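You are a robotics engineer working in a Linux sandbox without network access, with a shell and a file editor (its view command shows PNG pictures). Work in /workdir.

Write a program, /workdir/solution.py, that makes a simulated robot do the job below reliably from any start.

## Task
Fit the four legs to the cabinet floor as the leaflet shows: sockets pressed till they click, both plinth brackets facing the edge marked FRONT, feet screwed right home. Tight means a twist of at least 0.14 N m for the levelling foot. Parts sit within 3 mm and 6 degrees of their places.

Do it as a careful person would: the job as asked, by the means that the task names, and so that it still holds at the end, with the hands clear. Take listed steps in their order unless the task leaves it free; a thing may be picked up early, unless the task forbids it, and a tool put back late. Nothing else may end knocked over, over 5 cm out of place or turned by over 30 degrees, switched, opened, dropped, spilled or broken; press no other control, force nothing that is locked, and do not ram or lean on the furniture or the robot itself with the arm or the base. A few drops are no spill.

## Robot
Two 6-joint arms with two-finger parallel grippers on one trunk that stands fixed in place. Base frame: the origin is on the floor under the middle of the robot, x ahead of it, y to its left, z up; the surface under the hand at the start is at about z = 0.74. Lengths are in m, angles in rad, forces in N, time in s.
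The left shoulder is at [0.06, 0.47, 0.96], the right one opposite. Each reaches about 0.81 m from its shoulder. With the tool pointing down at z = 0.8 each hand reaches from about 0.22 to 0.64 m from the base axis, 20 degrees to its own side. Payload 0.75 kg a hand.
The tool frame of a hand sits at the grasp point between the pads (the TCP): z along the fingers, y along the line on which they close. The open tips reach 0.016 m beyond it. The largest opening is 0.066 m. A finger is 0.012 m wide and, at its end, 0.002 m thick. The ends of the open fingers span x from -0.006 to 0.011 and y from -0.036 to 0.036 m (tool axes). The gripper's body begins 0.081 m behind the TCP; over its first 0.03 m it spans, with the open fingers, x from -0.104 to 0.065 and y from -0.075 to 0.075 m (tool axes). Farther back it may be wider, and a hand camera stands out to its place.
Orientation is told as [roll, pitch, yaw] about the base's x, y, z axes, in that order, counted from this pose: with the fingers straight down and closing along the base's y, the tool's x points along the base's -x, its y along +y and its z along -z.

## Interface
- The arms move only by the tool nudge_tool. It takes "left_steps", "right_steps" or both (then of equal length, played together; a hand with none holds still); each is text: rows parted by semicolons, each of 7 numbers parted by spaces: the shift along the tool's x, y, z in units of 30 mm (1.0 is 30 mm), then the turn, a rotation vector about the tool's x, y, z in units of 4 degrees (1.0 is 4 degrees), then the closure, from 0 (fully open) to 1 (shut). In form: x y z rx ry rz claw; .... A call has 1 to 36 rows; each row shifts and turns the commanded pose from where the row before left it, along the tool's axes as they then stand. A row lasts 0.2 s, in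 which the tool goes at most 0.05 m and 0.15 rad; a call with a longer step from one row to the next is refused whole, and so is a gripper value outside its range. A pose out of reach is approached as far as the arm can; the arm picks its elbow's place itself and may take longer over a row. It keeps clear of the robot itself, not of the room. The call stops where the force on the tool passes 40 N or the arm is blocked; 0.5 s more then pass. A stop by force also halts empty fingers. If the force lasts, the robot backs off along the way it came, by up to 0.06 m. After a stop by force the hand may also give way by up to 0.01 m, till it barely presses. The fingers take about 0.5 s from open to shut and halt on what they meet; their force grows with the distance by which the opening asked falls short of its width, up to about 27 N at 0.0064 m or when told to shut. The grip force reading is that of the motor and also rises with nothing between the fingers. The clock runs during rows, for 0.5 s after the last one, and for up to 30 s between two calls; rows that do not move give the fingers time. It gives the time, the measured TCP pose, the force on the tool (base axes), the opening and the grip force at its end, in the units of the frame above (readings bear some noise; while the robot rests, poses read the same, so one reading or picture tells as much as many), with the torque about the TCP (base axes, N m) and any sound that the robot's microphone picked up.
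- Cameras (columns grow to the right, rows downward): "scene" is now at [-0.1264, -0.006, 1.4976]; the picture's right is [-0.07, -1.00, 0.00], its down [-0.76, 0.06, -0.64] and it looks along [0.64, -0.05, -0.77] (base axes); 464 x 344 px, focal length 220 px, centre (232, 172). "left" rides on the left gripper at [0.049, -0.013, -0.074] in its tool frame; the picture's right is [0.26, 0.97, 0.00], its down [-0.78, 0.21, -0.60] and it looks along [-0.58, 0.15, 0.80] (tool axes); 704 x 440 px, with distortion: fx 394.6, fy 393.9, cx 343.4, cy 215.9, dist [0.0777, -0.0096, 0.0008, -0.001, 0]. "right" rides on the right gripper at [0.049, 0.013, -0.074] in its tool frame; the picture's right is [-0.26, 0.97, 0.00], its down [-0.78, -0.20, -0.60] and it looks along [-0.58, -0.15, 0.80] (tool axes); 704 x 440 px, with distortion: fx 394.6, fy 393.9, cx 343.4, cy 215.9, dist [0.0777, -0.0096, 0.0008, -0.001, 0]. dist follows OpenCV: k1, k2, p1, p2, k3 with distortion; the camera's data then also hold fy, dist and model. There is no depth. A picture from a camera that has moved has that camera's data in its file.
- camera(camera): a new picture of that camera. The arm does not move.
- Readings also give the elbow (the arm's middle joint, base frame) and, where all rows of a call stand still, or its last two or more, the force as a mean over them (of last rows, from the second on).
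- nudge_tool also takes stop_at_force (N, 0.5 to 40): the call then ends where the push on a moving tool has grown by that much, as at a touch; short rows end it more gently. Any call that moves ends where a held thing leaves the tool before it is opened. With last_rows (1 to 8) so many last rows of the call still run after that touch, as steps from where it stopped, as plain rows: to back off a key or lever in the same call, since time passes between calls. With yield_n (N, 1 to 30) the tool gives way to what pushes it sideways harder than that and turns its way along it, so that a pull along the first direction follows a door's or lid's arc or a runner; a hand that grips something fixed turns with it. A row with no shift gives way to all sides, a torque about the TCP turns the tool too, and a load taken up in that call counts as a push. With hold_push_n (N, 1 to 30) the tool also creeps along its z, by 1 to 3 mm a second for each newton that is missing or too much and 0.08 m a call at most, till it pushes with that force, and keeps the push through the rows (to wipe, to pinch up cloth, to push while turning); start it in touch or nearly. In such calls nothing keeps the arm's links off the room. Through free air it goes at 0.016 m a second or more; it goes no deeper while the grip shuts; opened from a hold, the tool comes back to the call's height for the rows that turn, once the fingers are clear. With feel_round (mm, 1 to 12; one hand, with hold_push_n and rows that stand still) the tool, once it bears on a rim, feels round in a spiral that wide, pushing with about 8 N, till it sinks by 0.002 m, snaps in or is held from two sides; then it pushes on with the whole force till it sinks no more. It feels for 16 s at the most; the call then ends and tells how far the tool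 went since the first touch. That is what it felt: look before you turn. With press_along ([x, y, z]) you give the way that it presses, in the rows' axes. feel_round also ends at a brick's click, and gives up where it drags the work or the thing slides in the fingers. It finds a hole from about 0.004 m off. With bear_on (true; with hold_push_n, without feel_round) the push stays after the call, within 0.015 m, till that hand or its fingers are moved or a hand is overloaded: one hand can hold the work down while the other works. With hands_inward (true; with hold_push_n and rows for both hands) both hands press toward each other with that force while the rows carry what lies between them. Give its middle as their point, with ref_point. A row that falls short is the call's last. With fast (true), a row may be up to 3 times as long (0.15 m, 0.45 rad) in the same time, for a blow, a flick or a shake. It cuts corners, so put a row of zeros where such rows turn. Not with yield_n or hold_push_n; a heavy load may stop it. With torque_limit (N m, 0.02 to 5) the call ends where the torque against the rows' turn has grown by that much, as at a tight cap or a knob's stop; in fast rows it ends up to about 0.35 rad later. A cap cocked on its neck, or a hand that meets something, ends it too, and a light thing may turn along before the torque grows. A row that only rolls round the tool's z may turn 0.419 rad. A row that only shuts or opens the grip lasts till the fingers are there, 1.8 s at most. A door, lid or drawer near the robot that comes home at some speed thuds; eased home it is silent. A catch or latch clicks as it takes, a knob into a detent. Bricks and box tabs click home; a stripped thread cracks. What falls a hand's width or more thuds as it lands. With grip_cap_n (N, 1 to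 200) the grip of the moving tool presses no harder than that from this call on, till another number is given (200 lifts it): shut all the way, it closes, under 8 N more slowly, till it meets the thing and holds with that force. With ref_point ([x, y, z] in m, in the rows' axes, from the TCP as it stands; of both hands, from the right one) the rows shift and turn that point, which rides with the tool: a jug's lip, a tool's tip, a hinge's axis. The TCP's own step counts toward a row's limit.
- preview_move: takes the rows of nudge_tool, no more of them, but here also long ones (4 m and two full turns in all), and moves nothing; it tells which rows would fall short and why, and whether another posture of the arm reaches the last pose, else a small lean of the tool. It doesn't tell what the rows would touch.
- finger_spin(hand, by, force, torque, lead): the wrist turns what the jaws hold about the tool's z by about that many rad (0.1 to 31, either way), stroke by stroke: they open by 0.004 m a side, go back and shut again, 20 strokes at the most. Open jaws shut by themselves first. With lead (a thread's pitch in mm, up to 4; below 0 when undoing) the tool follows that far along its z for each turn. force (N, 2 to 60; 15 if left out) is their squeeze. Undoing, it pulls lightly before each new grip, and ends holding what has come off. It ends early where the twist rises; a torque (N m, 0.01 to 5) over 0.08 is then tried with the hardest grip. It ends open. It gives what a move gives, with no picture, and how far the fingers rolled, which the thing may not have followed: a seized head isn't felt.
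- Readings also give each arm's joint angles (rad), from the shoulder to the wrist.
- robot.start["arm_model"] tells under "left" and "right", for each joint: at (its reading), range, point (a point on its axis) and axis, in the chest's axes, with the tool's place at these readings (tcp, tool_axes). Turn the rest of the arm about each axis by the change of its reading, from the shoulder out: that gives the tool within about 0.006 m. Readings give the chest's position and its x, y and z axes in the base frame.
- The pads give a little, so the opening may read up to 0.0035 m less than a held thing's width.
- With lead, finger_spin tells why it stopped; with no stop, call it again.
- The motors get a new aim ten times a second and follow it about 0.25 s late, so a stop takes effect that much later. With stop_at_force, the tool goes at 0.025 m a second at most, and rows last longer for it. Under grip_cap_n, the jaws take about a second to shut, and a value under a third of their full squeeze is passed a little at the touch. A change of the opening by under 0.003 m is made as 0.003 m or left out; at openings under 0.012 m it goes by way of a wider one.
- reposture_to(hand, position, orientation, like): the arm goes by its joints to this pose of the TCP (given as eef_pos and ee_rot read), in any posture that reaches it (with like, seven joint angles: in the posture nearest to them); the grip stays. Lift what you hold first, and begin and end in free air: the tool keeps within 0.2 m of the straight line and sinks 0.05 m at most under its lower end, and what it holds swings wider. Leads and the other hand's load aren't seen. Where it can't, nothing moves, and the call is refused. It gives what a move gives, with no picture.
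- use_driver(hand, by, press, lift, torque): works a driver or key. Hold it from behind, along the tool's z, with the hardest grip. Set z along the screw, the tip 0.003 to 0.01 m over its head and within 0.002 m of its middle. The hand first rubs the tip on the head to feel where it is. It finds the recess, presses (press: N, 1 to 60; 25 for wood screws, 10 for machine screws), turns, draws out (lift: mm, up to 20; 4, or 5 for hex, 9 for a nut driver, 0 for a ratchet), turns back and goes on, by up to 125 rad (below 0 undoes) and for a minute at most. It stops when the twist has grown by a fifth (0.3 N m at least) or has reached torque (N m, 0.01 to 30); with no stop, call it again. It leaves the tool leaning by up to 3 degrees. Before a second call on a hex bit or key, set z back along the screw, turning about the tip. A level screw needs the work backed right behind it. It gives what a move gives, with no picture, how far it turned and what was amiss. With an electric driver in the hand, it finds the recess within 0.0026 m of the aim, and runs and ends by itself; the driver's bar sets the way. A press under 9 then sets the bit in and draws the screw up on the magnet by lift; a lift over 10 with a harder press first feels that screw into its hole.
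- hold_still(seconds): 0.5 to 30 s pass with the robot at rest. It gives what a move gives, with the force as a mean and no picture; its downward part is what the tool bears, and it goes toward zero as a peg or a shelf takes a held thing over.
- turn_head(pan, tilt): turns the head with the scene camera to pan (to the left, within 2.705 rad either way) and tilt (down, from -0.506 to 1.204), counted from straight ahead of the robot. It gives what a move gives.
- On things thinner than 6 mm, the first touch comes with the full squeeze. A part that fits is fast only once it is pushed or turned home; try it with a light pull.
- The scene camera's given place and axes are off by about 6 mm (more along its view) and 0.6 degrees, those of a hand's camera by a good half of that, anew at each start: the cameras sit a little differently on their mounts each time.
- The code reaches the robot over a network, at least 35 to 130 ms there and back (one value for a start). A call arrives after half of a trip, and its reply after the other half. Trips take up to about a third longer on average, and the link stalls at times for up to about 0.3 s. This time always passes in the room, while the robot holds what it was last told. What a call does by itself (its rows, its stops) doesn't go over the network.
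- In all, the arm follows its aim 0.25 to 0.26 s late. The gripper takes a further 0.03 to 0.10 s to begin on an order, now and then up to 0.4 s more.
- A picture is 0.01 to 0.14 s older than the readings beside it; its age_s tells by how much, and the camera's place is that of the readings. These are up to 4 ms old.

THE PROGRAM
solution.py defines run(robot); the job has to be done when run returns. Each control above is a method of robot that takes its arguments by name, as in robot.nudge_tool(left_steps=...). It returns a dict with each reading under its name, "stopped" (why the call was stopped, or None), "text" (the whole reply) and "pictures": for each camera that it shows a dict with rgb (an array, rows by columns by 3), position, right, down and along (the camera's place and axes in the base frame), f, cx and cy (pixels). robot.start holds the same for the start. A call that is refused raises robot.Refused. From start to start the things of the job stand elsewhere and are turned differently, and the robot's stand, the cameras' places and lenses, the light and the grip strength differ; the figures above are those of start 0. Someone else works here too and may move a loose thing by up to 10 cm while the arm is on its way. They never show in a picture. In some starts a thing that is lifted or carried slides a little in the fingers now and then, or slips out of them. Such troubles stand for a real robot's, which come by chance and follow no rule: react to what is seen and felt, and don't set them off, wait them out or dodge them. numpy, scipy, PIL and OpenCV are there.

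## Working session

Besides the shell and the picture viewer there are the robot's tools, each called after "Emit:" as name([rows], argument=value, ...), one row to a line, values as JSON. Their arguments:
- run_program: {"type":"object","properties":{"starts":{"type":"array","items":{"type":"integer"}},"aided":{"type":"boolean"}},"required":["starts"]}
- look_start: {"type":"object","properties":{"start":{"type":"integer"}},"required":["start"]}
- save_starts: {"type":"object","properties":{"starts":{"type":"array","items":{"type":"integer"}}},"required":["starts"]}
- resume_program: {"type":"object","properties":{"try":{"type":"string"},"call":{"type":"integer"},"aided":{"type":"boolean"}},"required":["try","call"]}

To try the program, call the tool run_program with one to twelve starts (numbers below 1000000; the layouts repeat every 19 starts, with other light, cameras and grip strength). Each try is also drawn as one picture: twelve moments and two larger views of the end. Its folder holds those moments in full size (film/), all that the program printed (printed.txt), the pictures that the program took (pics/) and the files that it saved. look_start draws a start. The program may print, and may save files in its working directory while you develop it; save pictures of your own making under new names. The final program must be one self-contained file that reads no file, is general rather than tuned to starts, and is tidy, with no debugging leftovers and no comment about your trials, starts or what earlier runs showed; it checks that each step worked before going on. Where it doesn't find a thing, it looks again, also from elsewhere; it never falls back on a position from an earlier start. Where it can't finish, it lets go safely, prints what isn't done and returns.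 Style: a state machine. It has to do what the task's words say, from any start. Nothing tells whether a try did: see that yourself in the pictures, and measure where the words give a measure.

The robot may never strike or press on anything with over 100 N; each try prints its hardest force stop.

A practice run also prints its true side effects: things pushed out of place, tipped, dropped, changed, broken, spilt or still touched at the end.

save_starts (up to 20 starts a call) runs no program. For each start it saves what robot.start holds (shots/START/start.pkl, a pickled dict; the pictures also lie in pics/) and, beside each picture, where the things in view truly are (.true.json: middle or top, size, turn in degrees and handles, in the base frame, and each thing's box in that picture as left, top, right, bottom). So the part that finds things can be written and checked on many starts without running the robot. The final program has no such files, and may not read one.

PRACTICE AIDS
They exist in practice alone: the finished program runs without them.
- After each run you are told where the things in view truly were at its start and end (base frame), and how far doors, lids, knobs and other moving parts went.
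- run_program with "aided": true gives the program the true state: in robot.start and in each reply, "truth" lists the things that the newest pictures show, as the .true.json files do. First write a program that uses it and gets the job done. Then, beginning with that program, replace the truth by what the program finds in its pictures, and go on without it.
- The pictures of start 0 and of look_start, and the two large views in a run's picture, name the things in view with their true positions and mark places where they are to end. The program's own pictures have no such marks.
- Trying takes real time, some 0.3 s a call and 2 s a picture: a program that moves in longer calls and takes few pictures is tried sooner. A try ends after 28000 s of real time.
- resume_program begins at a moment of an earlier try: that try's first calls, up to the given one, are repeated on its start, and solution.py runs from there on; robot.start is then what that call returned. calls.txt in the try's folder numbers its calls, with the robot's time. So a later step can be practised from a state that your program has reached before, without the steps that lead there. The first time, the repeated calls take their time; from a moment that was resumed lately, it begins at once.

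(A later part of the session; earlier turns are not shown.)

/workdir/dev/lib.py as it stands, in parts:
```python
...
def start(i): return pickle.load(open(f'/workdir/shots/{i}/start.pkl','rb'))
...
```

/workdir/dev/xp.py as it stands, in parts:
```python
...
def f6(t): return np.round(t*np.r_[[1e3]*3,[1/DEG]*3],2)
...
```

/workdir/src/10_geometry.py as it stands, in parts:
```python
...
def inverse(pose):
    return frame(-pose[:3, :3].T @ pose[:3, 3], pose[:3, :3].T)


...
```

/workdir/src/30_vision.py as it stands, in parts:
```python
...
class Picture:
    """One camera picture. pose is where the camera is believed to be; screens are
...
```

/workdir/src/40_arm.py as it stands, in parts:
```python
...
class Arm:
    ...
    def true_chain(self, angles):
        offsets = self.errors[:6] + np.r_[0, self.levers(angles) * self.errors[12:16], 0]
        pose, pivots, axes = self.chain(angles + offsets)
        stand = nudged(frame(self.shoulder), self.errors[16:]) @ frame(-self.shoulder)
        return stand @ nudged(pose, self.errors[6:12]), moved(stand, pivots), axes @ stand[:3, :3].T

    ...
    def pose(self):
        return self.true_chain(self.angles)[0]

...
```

View /workdir/tmp/m.png

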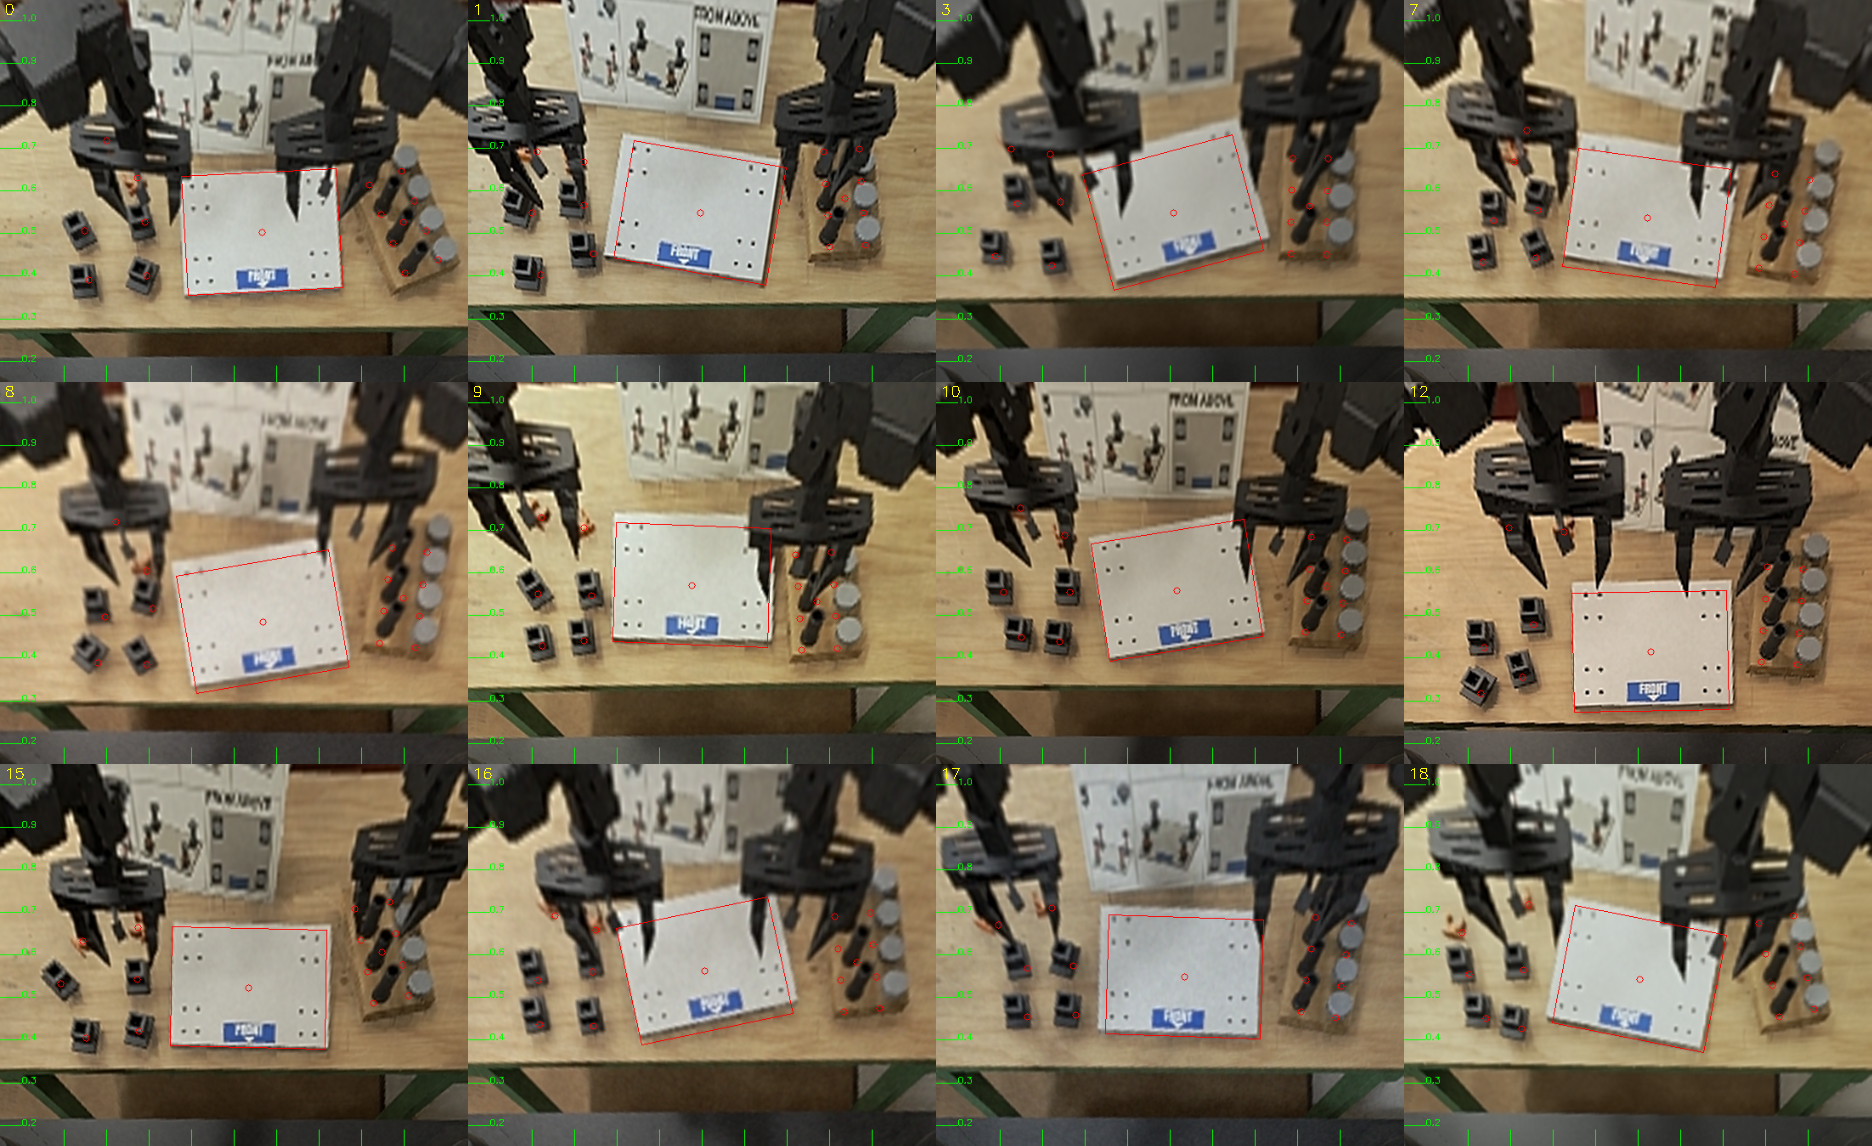

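```bash
cd /workdir; cat > tmp/a.py <<'EOF'
import sys; sys.path.insert(0,'/workdir/dev')
from xp import *
log=pickle.load(open('runs/011_start1/log.pkl','rb'))
arms,S=pickle.load(open('runs/010_start1/cal.pkl','rb')); L=arms[0]
for sl in (slice(0,26),slice(26,None)):
  for name,f in (('raw',lambda e:e[1]),('eef',lambda e:e[2]),('cam',lambda e:e[3]),('raw+eef',lambda e:(e[1]+e[2])/2),('all',lambda e:(e[1]+e[2]+e[3])/3)):
    E=np.array([f6(gap(e[6],L.true_chain(f(e))[0])) for e in log[sl]]); print(name,E.mean(0).round(2),E.std(0).round(2))
s=start(1); print(f6(gap(L.tip,Picture(s['pictures']['left']).pose@inverse(LEFT_CAMERA))))
for i in range(6):
    s=start(i); print(np.round((np.array(s['left_joint angles'])-s['arm_model']['left']['at'])*1e3,1))
EOF
python tmp/a.py; cat runs/020_start1/pics/*right.json | head -c 900
```

```text
raw [-0.39  1.26 -0.1   0.1  -0.16  0.08] [0.34 0.34 0.5  0.05 0.06 0.06]
eef [-0.47  1.01 -0.21  0.11 -0.14  0.06] [0.26 0.15 0.35 0.05 0.04 0.05]
cam [-0.32  0.15  0.03  0.   -0.06  0.09] [0.21 0.15 0.23 0.02 0.04 0.05]
raw+eef [-0.43  1.13 -0.15  0.11 -0.15  0.07] [0.27 0.22 0.38 0.04 0.05 0.05]
all [-0.39  0.8  -0.09  0.07 -0.12  0.08] [0.24 0.18 0.32 0.03 0.05 0.05]
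raw [-0.13  1.34 -0.63  0.05 -0.03 -0.08] [0.24 0.3  0.36 0.05 0.05 0.02]
eef [ 0.02  0.95 -0.71  0.09  0.01 -0.09] [0.09 0.13 0.14 0.04 0.03 0.04]
cam [ 0.08  0.2  -0.41 -0.03  0.08 -0.07] [0.17 0.09 0.23 0.01 0.01 0.01]
raw+eef [-0.06  1.14 -0.67  0.07 -0.01 -0.09] [0.14 0.17 0.19 0.02 0.03 0.02]
all [-0.01  0.83 -0.58  0.04  0.02 -0.08] [0.12 0.11 0.18 0.01 0.02 0.02]
[ 0.09 -1.08 -0.04 -0.11  0.06  0.03]
[-1.2 -0.6  0.   0.2 -0.5  0.3  0.2]
[0.2 0.9 0.  0.1 0.4 0.9 0.3]
[-0.2  0.5  0.  -0.6  1.  -0.1 -0.2]
[-0.1 -0.8  0.   0.1 -0.1  0.4 -0.9]
[-0.3 -0.1  0.  -0.2  0.7 -0.7 -0.8]
[ 1.   1.   0.   0.   0.2 -0.4 -0.3]
{"position": [0.251, -0.1108, 1.0024], "right": [0.1368, 0.9906, -0.0073], "down": [0.8024, -0.1065, 0.5871], "along": [0.5809, -0.0862, -0.8094], "f": 394.6, "cx": 343.4, "cy": 215.9, "fy": 393.9, "dist": [0.0777, -0.0096, 0.0008, -0.001, 0], "model": "radial", "age_s": 0.111}{"position": [0.1687, -0.1049, 0.9272], "right": [0.2955, 0.9465, 0.1292], "down": [0.5181, -0.2725, 0.8108], "along": [0.8027, -0.1728, -0.571], "f": 394.6, "cx": 343.4, "cy": 215.9, "fy": 393.9, "dist": [0.0777, -0.0096, 0.0008, -0.001, 0], "model": "radial", "age_s": 0.112}{"position": [0.1687, -0.105, 0.9272], "right": [0.2955, 0.9466, 0.1291], "down": [0.518, -0.2723, 0.8108], "along": [0.8027, -0.1728, -0.5709], "f": 394.6, "cx": 343.4, "cy": 215.9, "fy": 393.9, "dist": [0.0777, -0.0096, 0.0008, -0.001, 0], "model": "radial", "age_s": 0.125}
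```

```bash
cd /workdir && ls && ls src dev runs && wc -l src/* dev/*.py && cat src/10_geometry.py
```

```text
dev
mont.py
pics
runs
shots
solution.py
src
start0
tmp
dev:
__pycache__
lib.py
old.py
parts.py
u.py
x0.py
xp.py

runs:
002_start1
003_start0
004_start0
005_start0
006_start1
007_start1
007_start10
007_start5
008_start1
009_start1
010_start1
011_start1
012_start1
013_start1
014_start1
015_start1
016_start1
017_start1
017_start24
018_start1
019_start1
020_start1

src:
10_geometry.py
20_shapes.py
22_models.py
30_vision.py
40_arm.py
45_survey.py
  100 src/10_geometry.py
   84 src/20_shapes.py
   99 src/22_models.py
  219 src/30_vision.py
  168 src/40_arm.py
   80 src/45_survey.py
   58 dev/lib.py
   40 dev/old.py
  113 dev/parts.py
   30 dev/u.py
   30 dev/x0.py
  151 dev/xp.py
 1172 total
# ----------------------------------------------------------------------------
# Rigid-body helpers
# ----------------------------------------------------------------------------

DEG = np.pi / 180
UP = np.array([0.0, 0.0, 1.0])
TOOL_DOWN = np.diag([-1.0, 1.0, -1.0])


def unit(v):
    v = np.asarray(v, float)
    return v / np.maximum(np.linalg.norm(v, axis=-1, keepdims=True), 1e-12)


def wrap(angle, period=2 * np.pi):
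    return (angle + period / 2) % period - period / 2


def exp_rot(vector):
    return cv2.Rodrigues(np.array(vector, float))[0]


def log_rot(matrix):
    return Rotation.from_matrix(matrix).as_rotvec()


def nearest_rotation(matrix):
    u, _, vt = np.linalg.svd(matrix)
    return u @ vt


def frame(position=(0, 0, 0), rotation=None):
    pose = np.eye(4)
    pose[:3, 3] = position
    if rotation is not None:
        pose[:3, :3] = rotation
    return pose


def upright(x=0.0, y=0.0, z=0.0, yaw=0.0):
    return frame((x, y, z), exp_rot((0, 0, yaw)))


def inverse(pose):
    return frame(-pose[:3, :3].T @ pose[:3, 3], pose[:3, :3].T)


def moved(pose, points):
    return np.asarray(points, float) @ pose[:3, :3].T + pose[:3, 3]


def shifted(pose, offset):
    """The pose shifted along the axes it is given in."""
    return frame(pose[:3, 3] + offset, pose[:3, :3])


def nudged(pose, twist):
    """The pose shifted and turned along its own axes."""
    return pose @ frame(twist[:3], exp_rot(twist[3:]))


def gap(pose, other):
    """The twist that takes pose to other, in the axes of pose."""
    step = inverse(pose) @ other
    return np.r_[step[:3, 3], log_rot(step[:3, :3])]


def transport(pose):
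    """The matrix that turns a twist in the axes of a pose into one in the axes it is given in."""
    turn = pose[:3, :3]
    return np.block([[turn, np.cross(pose[:3, 3], turn.T).T], [np.zeros((3, 3)), turn]])


def blend(pose, other, share):
    return nudged(pose, share * gap(pose, other))


def yaw_of(pose):
    return np.arctan2(pose[1, 0] - pose[0, 1], pose[0, 0] + pose[1, 1])


def lean_of(pose):
    return np.arccos(np.clip(pose[2, 2], -1, 1))


def levelled(pose, z=None):
    return upright(pose[0, 3], pose[1, 3], pose[2, 3] if z is None else z, yaw_of(pose))


def spread(shift, height, lean, turn):
    """Standard deviations of a pose: sideways and up in mm, lean and turn in degrees."""
    return np.array([shift / 1e3, shift / 1e3, height / 1e3, lean * DEG, lean * DEG, turn * DEG])



def doubt_of(sigma, pivot=(0, 0, 0)):
    """The covariance of a twist whose parts are independent about a pivot."""
    carry = transport(frame(pivot))
    return carry @ np.diag(np.square(sigma)) @ carry.T
```

```bash
cd /workdir && cat src/20_shapes.py src/22_models.py
```

```text
# ----------------------------------------------------------------------------
# Edge models of the parts
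# ----------------------------------------------------------------------------

class Shape:
    """Sampled edges of a thing, and the convex solids that can hide them.

    An edge's side is +1 where the thing's own colour lies to the left of it, seen
    from above; otherwise the side is worked out from the silhouette."""

    def __init__(self, colour):
        self.colour = colour
        self.points, self.tangents, self.sides = [], [], []
        self.solids, self.barrels = [], []

    def edge(self, points, tangents, side=0):
        self.points.append(points)
        self.tangents.append(np.broadcast_to(unit(tangents), points.shape))
        self.sides.append(np.full(len(points), side))

    def line(self, a, b, count, side=0):
        a, b = np.array(a, float), np.array(b, float)
        self.edge(a + np.outer((np.arange(count) + 0.5) / count, b - a), b - a, side)

    def arc(self, radius, z, count, centre=(0, 0), span=(0, 2 * np.pi), side=0):
        a = span[0] + (span[1] - span[0]) * (np.arange(count) + 0.5) / count
        self.edge(np.c_[centre[0] + radius * np.cos(a), centre[1] + radius * np.sin(a), np.full(count, z)],
                  np.c_[-np.sin(a), np.cos(a), np.zeros(count)], side)

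    def rectangle(self, xs, ys, z, counts, side=0):
        corners = [(xs[0], ys[0], z), (xs[1], ys[0], z), (xs[1], ys[1], z), (xs[0], ys[1], z)]
        for i in range(4):
            self.line(corners[i], corners[(i + 1) % 4], counts[i % 2], side)

    def hull(self, corners):
        planes = np.unique(ConvexHull(corners).equations.round(7), axis=0)
        self.solids.append(planes)

    def prism(self, polygon, zs):
        self.hull([(x, y, z) for x, y in polygon for z in zs])

    def box(self, xs, ys, zs, counts, solid=True):
        if solid:
            self.prism([(x, y) for x in xs for y in ys], zs)
        for z in zs:
            self.rectangle(xs, ys, z, counts)
        for x in xs:
            for y in ys:
                self.line((x, y, zs[0]), (x, y, zs[1]), counts[2])

    def cylinder(self, radius, zs, counts, centre=(0, 0), rims=(0, 1), solid=True):
        if solid:
            self.prism(ring_points(radius, np.arange(32) * np.pi / 16) + centre, zs)
        for i in rims:
            self.arc(radius, zs[i], counts[0], centre)
        self.barrels.append((np.array(centre, float), radius, zs, counts[1]))

    def samples(self, eye):
        """All edge samples, with the outlines of the cylinders as seen from the eye."""
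        extra = Shape(self.colour)
        for centre, radius, zs, count in self.barrels:
            offset = eye[:2] - centre
            half = np.arccos(min(radius / np.linalg.norm(offset), 1.0))
            for a in np.arctan2(offset[1], offset[0]) + np.array([half, -half]):
                x, y = centre + radius * np.array([np.cos(a), np.sin(a)])
                extra.line((x, y, zs[0]), (x, y, zs[1]), count)
        return (np.vstack(self.points + extra.points), np.vstack(self.tangents + extra.tangents),
                np.concatenate(self.sides + extra.sides))

    def blocks(self, eye, points, length=1.0, margin=0.0):
        """Whether the sight lines from the eye to the points pass through the shape."""
        hit = np.zeros(len(points), bool)
        rays = points - eye
        for planes in self.solids:
            depth = planes[:, :3] @ eye + planes[:, 3] - margin
            rate = rays @ planes[:, :3].T
            rate[np.abs(rate) < 1e-12] = 1e-12
            cross = -depth / rate
            enter = np.where(rate < 0, cross, 0.0).max(1)
            leave = np.where(rate > 0, cross, length).min(1)
            hit |= np.maximum(enter, 0) < np.minimum(leave, length)
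        return hit


# Every part's frame has its origin on the leg's axis, in the face that it rests on when fitted.
# The floor's frame lies in the middle of its top, with x pointing away from the FRONT edge.
FLOOR_HALF = (0.140, 0.182)
FLOOR_THICK = 0.018
LABEL_X, LABEL_HALF = (-0.134, -0.0895), 0.0597
LEG_X, LEG_Y = 0.085, 0.135
PEG_X, PEG_Y, PEG_LENGTH = 0.026, 0.016, 0.011
SOCKET_TOP = 0.030
TENON_LENGTH, FLANGE_TOP, TUBE_TOP = 0.024, 0.010, 0.0616
STEM_LENGTH, DISC_TOP = 0.0277, 0.014
BRACKET_TOP = 0.015
CORNERS = [(1, 1), (1, -1), (-1, 1), (-1, -1)]


def ring_points(radius, angles):
    return np.c_[radius * np.cos(angles), radius * np.sin(angles)]


def floor_shape():
    shape = Shape("white")
    shape.rectangle((-FLOOR_HALF[0], FLOOR_HALF[0]), (-FLOOR_HALF[1], FLOOR_HALF[1]), 0, (40, 50), 1)
    shape.rectangle(LABEL_X, (-LABEL_HALF, LABEL_HALF), 0, (8, 20), -1)
    for a, b in CORNERS:
        for c, d in CORNERS:
            shape.arc(0.0047, 0, 12, (a * LEG_X + c * PEG_X, b * LEG_Y + d * PEG_Y), side=-1)
    return shape


def socket_shape():
    shape = Shape("black")
    boss, mouth, pocket, plate, chamfer = 0.0201, 0.014, 0.01243, 0.005, 0.0015
    shape.box((-0.038, 0.038), (-0.028, 0.028), (0.0003, plate - 0.0003), (24, 18, 0))
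    shape.box((-boss, boss), (-boss, boss), (plate, SOCKET_TOP), (16, 16, 8), solid=False)
    wall = [(boss, plate), (boss, SOCKET_TOP), (mouth, SOCKET_TOP), (pocket, SOCKET_TOP - chamfer), (pocket, plate)]
    for quarter in range(4):
        shape.hull(moved(upright(yaw=quarter * np.pi / 2), [(x, w * x, z) for x, z in wall for w in (1, -1)]))
    shape.prism([(a * boss, b * boss) for a, b in CORNERS], (plate, SOCKET_TOP - 2 * chamfer))
    shape.rectangle((-mouth, mouth), (-mouth, mouth), SOCKET_TOP, (10, 10))
    shape.rectangle((-pocket, pocket), (-pocket, pocket), SOCKET_TOP - chamfer, (10, 10), 1)
    return shape


def tube_shape():
    shape = Shape("black")
    shape.box((-0.012, 0.012), (-0.012, 0.012), (0.001 - TENON_LENGTH, 0), (8, 8, 8))
    shape.cylinder(0.020, (0, FLANGE_TOP - 0.0005), (48, 3))
    shape.cylinder(0.016, (FLANGE_TOP, TUBE_TOP - 0.0007), (48, 24), solid=False)
    shape.prism(ring_points(0.016, np.arange(32) * np.pi / 16), (FLANGE_TOP, TUBE_TOP - 0.0018))
    for eighth in range(8):
        angles = (eighth + np.linspace(0, 1, 5)) * np.pi / 4
        shape.hull([(x, y, TUBE_TOP - drop) for radius, drop in ((0.016, 0.0025), (0.016, 0.0007), (0.0153, 0))
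                    for x, y in ring_points(radius, angles)])
    shape.arc(0.013, TUBE_TOP, 36)
    shape.arc(0.0114, TUBE_TOP - 0.00155, 48, side=1)
    return shape


def foot_shape():
    shape = Shape("grey")
    shape.cylinder(0.026, (0.0015, DISC_TOP - 0.0015), (60, 4))
    shape.cylinder(0.0245, (0, DISC_TOP), (60, 0))
    shape.cylinder(0.0097, (0.001 - STEM_LENGTH, 0), (16, 10), rims=(0,))
    return shape


def bracket_shape():
    shape = Shape("orange")
    inner, outer, neck, gap_angle = 0.0165, 0.021, 0.0076, 46 * DEG
    back, face, half = -0.028, -0.0324, 0.0238
    neck_angle, heights = np.arcsin(neck / outer), (0, BRACKET_TOP)
    for z in heights:
        shape.arc(inner, z, 36, span=(gap_angle, 2 * np.pi - gap_angle))
        shape.arc(outer, z, 18, span=(gap_angle, np.pi - neck_angle))
        shape.arc(outer, z, 18, span=(np.pi + neck_angle, 2 * np.pi - gap_angle))
        for y in (neck, -neck):
            shape.line((-outer, y, z), (back, y, z), 3)
    cuts = np.linspace(gap_angle, 2 * np.pi - gap_angle, 13)
    for a, b in zip(cuts, cuts[1:]):
        shape.prism(np.vstack([ring_points(outer, np.linspace(a, b, 4)), ring_points(inner + 0.0003, [a, b])]), heights)
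    for radius in (inner, outer):
        for x, y in ring_points(radius, [gap_angle, -gap_angle]):
            shape.line((x, y, 0), (x, y, BRACKET_TOP), 5)
    shape.prism([(x, y) for x in (back, -inner - 0.001) for y in (-neck, neck)], heights)
    shape.box((face, back), (-half, half), heights, (1, 18, 5))
    return shape


def finger_shape(opening):
    """Both fingers in the tool's frame: their sharp outer edges, and their bulk as far back as the camera sees."""
    shape = Shape("black")
    for w in (1, -1):
        tip = np.array([(x, w * (opening / 2 + y), 0.016) for x in (-0.0014, 0.0083) for y in (0, 0.0021)])
        root = np.array([(x, w * (opening / 2 + y), -0.035) for x in (-0.0196, 0.0187) for y in (0.005, 0.0239)])
        shape.hull(np.vstack([tip, tip + 1.6 * (root - tip)]))
        shape.line(tip[0], tip[2], 8)
        shape.line(tip[0], root[0], 30)
        shape.line(tip[3], root[3], 30)
    return shape
```

```bash
cd /workdir && cat src/30_vision.py
```

```text
# ----------------------------------------------------------------------------
# Fitting the models to pictures
# ----------------------------------------------------------------------------

class Picture:
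    """One camera picture. pose is where the camera is believed to be; screens are
    the shapes that stand in its view, as (shape, pose in the camera's frame, margin)."""

    def __init__(self, data):
        self.rgb = np.asarray(data["rgb"], np.float32)
        self.size = np.array(self.rgb.shape[1::-1])
        self.focal = np.array([data["f"], data.get("fy", data["f"])], float)
        self.centre = np.array([data["cx"], data["cy"]], float)
        self.dist = np.array(data.get("dist", np.zeros(5)), float)
        self.pose = frame(data["position"], nearest_rotation(np.array([data["right"], data["down"], data["along"]]).T))
        self.screens = []
        self.channels = {}

    def pixels(self, points):
        """Pixels of points given in the camera's frame."""
        xy = np.clip(points[..., :2] / np.maximum(points[..., 2:], 1e-4), -1.5, 1.5)
        x, y = xy[..., 0], xy[..., 1]
        k1, k2, p1, p2, k3 = self.dist
        r2 = x * x + y * y
        gain = 1 + r2 * (k1 + r2 * (k2 + r2 * k3))
        return np.stack([x * gain + 2 * p1 * x * y + p2 * (r2 + 2 * x * x),
                         y * gain + p1 * (r2 + 2 * y * y) + 2 * p2 * x * y], -1) * self.focal + self.centre

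    def project(self, points):
        return self.pixels(moved(inverse(self.pose), points))

    def on_plane(self, pixels, z):
        """Where the sight lines of the pixels meet the level z."""
        matrix = np.array([[self.focal[0], 0, self.centre[0]], [0, self.focal[1], self.centre[1]], [0, 0, 1]])
        flat = cv2.undistortPoints(np.array(pixels, float).reshape(-1, 1, 2), matrix, self.dist)[:, 0]
        rays = np.c_[flat, np.ones(len(flat))] @ self.pose[:3, :3].T
        return self.pose[:3, 3] + rays * ((z - self.pose[2, 3]) / np.minimum(rays[:, 2], -1e-3))[:, None]

    def inside(self, pixels, border=3):
        return np.all((pixels >= border) & (pixels < self.size - border), -1)

    def channel(self, colour):
        """The picture in values in which things of that colour are low."""
        if colour not in self.channels:
            rgb = cv2.GaussianBlur(self.rgb, (0, 0), 0.8)
            r, g, b = rgb.transpose(2, 0, 1)
            if colour == "black":
                layers = [np.log(rgb.mean(2) + 25)]
            elif colour == "white":
                layers = [-np.log(np.minimum(r, b) + 60)]
            elif colour == "orange":
                layers = [2.0 * np.log((g + 20) / (r + 20)), 0.4 * np.log(r + 25)]
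            else:
                layers = [1.5 * np.log((r + 25) / (b + 25)), np.log(g + 25)]
            self.channels[colour] = [layer.astype(np.float32) for layer in layers]
        return self.channels[colour]

    def edge_maps(self, colour):
        """Half-size maps of how near an edge of each direction is: sixteen directions in
        which the colour begins, then eight for edges of either sign."""
        if (colour, "edges") not in self.channels:
            small = [cv2.resize(layer, None, fx=0.5, fy=0.5, interpolation=cv2.INTER_AREA) for layer in self.channel(colour)]
            slopes = np.array([[cv2.Sobel(layer, -1, dx, 1 - dx) / 8 for dx in (1, 0)] for layer in small])
            total = np.sum(slopes ** 2, (0, 1)) + 1e-9
            maps = np.empty((24,) + total.shape, np.float32)
            for k in range(8):
                across = np.float32(np.cos(k * np.pi / 8)) * slopes[:, 0] + np.float32(np.sin(k * np.pi / 8)) * slopes[:, 1]
                power = np.sum(across ** 2, 0)
                strength = np.maximum(np.sqrt(power) * (power / total) ** 4 - 0.008, 0)
                strength /= strength + 0.04
                for index, part in ((k, across[0] < 0), (k + 8, across[0] >= 0)):
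                    widened = cv2.dilate(strength * part, np.ones((3, 3), np.uint8))
                    maps[index] = 0.7 * cv2.GaussianBlur(widened, (0, 0), 1.0) + 0.3 * strength * part
                maps[k + 16] = np.maximum(maps[k], maps[k + 8])
            self.channels[colour, "edges"] = maps
        return self.channels[colour, "edges"]

    def hidden(self, points):
        """Whether points in the camera's frame lie behind one of the screens."""
        hit = np.zeros(len(points), bool)
        for shape, pose, margin in self.screens:
            back = inverse(pose)
            hit |= shape.blocks(back[:3, 3], moved(back, points), margin=margin)
        return hit


class Outline:
    """The visible edge samples of a shape at a pose in the camera's frame."""

    def __init__(self, picture, shape, pose):
        eye = inverse(pose)[:3, 3]
        points, tangents, sides = shape.samples(eye)
        index = np.flatnonzero(picture.inside(picture.pixels(moved(pose, points))) & (moved(pose, points)[:, 2] > 0.01))
        index = index[~shape.blocks(eye, points[index], margin=-0.0002)]
        index = index[~picture.hidden(moved(pose, points[index]))]
        points, tangents, sides = points[index], tangents[index], sides[index].astype(float)
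        sight = points - eye
        left = unit(np.cross(tangents, sight)) * np.linalg.norm(sight, axis=1, keepdims=True) * 2 / picture.focal[0]
        covered = [shape.blocks(eye, points + way * left, length=9.0).astype(float) for way in (1, -1)]
        self.sides = np.where(sides != 0, sides, covered[0] - covered[1])
        self.index, self.points, self.tangents = index, points, tangents
        self.pixels = picture.pixels(moved(pose, points))
        self.along = unit(picture.pixels(moved(pose, points + 1e-4 * tangents)) - self.pixels)
        self.normals = np.c_[self.along[:, 1], -self.along[:, 0]]


def edge_strength(picture, colour, outline, reach):
    """How much of an edge there is at each whole step across each sample, from -reach to reach."""
    steps = np.arange(-reach - 2, reach + 3, dtype=np.float32)
    grid = (outline.pixels[:, None, None] + outline.normals[:, None, None] * steps[:, None]
            + outline.along[:, None, None] * np.array([-1.5, 0, 1.5])[:, None, None]).astype(np.float32)
    grid = grid.reshape(-1, len(steps), 2)
    slopes = []
    for layer in picture.channel(colour):
        profile = cv2.remap(layer, grid, None, cv2.INTER_LINEAR, borderMode=cv2.BORDER_REPLICATE)
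        profile = profile.reshape(-1, 3, len(steps)).mean(1)
        slopes.append((profile[:, 2:] - profile[:, :-2]) / 2)
    strength = np.sqrt(sum(slope ** 2 for slope in slopes))
    if colour != "grey":
        strength[slopes[0] * outline.sides[:, None] > 0] = 0
    return strength


def find_edges(picture, colour, outline, reach):
    """For each sample the offset to the likeliest edge across it, and that edge's weight."""
    strength = edge_strength(picture, colour, outline, reach)
    before, here, after = strength[:, :-2], strength[:, 1:-1], strength[:, 2:]
    steps = np.arange(-reach, reach + 1)
    merit = np.where((here >= before) & (here > after), here / (here + 0.04), 0) * np.exp(-0.5 * (steps / (0.8 * reach)) ** 2)
    pick = (np.arange(len(here)), merit.argmax(1))
    bend = np.minimum(before[pick] - 2 * here[pick] + after[pick], -1e-9)
    offsets = steps[pick[1]] + np.clip(0.5 * (before[pick] - after[pick]) / bend, -0.5, 0.5)
    return offsets, np.where(merit[pick] > 0, np.clip((here[pick] - 0.012) / 0.03, 0, 1), 0)


class Fit:
    """A fitted pose in the camera's frame. match is the share of the sure edges that were
    found, support their number, and information what the picture alone tells of the pose."""

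    def __init__(self, pose, match=0.0, support=0.0, information=np.zeros((6, 6))):
        self.pose, self.match, self.support, self.information = pose, match, support, information


def pose_slopes(picture, pose, points, normals):
    """Pixels of the points, and how they move across their edges with a twist of the pose."""
    pixels = picture.pixels(moved(pose, points))
    step = 1e-5
    rate = np.stack([np.sum((picture.pixels(moved(pose, points + step * axis)) - pixels) * normals, 1)
                     for axis in np.eye(3)], 1) / step
    return pixels, np.c_[rate, np.cross(points, rate)]


def refine(picture, shape, pose, doubt, prior=None, reaches=(6, 4, 3, 2)):
    """Pulls a pose in the camera's frame onto the picture's edges. It is held to the prior
    pose as far as doubt, the covariance of its twist, demands."""
    prior = pose if prior is None else prior
    stiffness = np.linalg.inv(doubt)
    for reach in reaches:
        outline = Outline(picture, shape, pose)
        if len(outline.points) < 8:
            return Fit(pose)
        offsets, weights = find_edges(picture, shape.colour, outline, reach)
        targets = outline.pixels + outline.normals * offsets[:, None]
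        for width in (0.7 * reach, 0.45 * reach, 0.3 * reach):
            pixels, slopes = pose_slopes(picture, pose, outline.points, outline.normals)
            misses = np.sum((targets - pixels) * outline.normals, 1)
            trust = weights / (1 + (misses / max(width, 0.8)) ** 2) ** 2 / max(width, 0.8) ** 2
            information = slopes.T @ (slopes * trust[:, None])
            pull = slopes.T @ (trust * misses) - stiffness @ gap(prior, pose)
            pose = nudged(pose, np.linalg.solve(information + stiffness, pull))
    hits = weights * np.exp(-0.5 * (misses / 1.2) ** 2)
    sure = outline.sides != 0
    return Fit(pose, hits[sure].sum() / max(sure.sum(), 1), hits.sum(), information)


def merits(picture, colour, outline, poses, covered=None):
    """How well the outline lies on the picture's edges at each of many poses in the camera's frame."""
    keep = slice(None, None, 1 + len(outline.points) // 110)
    sides = outline.sides[keep] * (colour != "grey")
    turns = poses[:, :3, :3].transpose(0, 2, 1).astype(np.float32)
    points = outline.points[keep].astype(np.float32) @ turns + poses[:, None, :3, 3].astype(np.float32)
    tangents = outline.tangents[keep].astype(np.float32) @ turns
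    along = tangents[..., :2] - points[..., :2] * (tangents[..., 2:] / points[..., 2:])
    direction = np.rint(np.arctan2(-along[..., 0], along[..., 1]) * (8 / np.pi)).astype(int)
    layer = np.where(sides == 0, 16 + direction % 8, (direction + 8 * (sides < 0)) % 16)
    pixels = picture.pixels(points)
    x, y = np.clip(np.rint(pixels / 2 - 0.25).astype(int), 0, picture.size // 2 - 1).transpose(2, 0, 1)
    seen = picture.inside(pixels) if covered is None else picture.inside(pixels) & ~covered[y, x]
    return np.where(seen, picture.edge_maps(colour)[layer, y, x], 0.15).mean(1)


def twisted(pose, twists):
    """The poses that many twists lead to."""
    steps = np.tile(np.eye(4), (len(twists), 1, 1))
    steps[:, :3, :3] = Rotation.from_rotvec(twists[:, 3:]).as_matrix()
    steps[:, :3, 3] = twists[:, :3]
    return pose @ steps


def locate(picture, shape, pose, doubt, count=2000, tries=3):
    """Searches round a pose in the camera's frame, as far as the doubt in it suggests,
    and refines the likeliest finds."""
    outline = Outline(picture, shape, pose)
    if len(outline.points) < 8:
        return Fit(pose)
    random, root = np.random.default_rng(0), np.linalg.cholesky(doubt)

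    def rate(draws):
        return merits(picture, shape.colour, outline, twisted(pose, draws @ root.T)) * (1 - 0.006 * np.sum(draws ** 2, 1))

    draws = random.normal(size=(count, 6))
    draws = draws[np.argsort(-rate(draws))[:12]]
    for width in (0.3, 0.15, 0.07):
        near = draws[:, None] + random.normal(size=(12, 40, 6)) * width * (np.arange(40) > 0)[:, None]
        rating = rate(near.reshape(-1, 6)).reshape(12, 40)
        draws = near[np.arange(12), rating.argmax(1)]
    starts = [pose] + list(twisted(pose, draws[np.argsort(-rating.max(1))[:tries]] @ root.T))
    return max((refine(picture, shape, start, doubt, pose) for start in starts), key=lambda fit: fit.support * (1 + fit.match))
```

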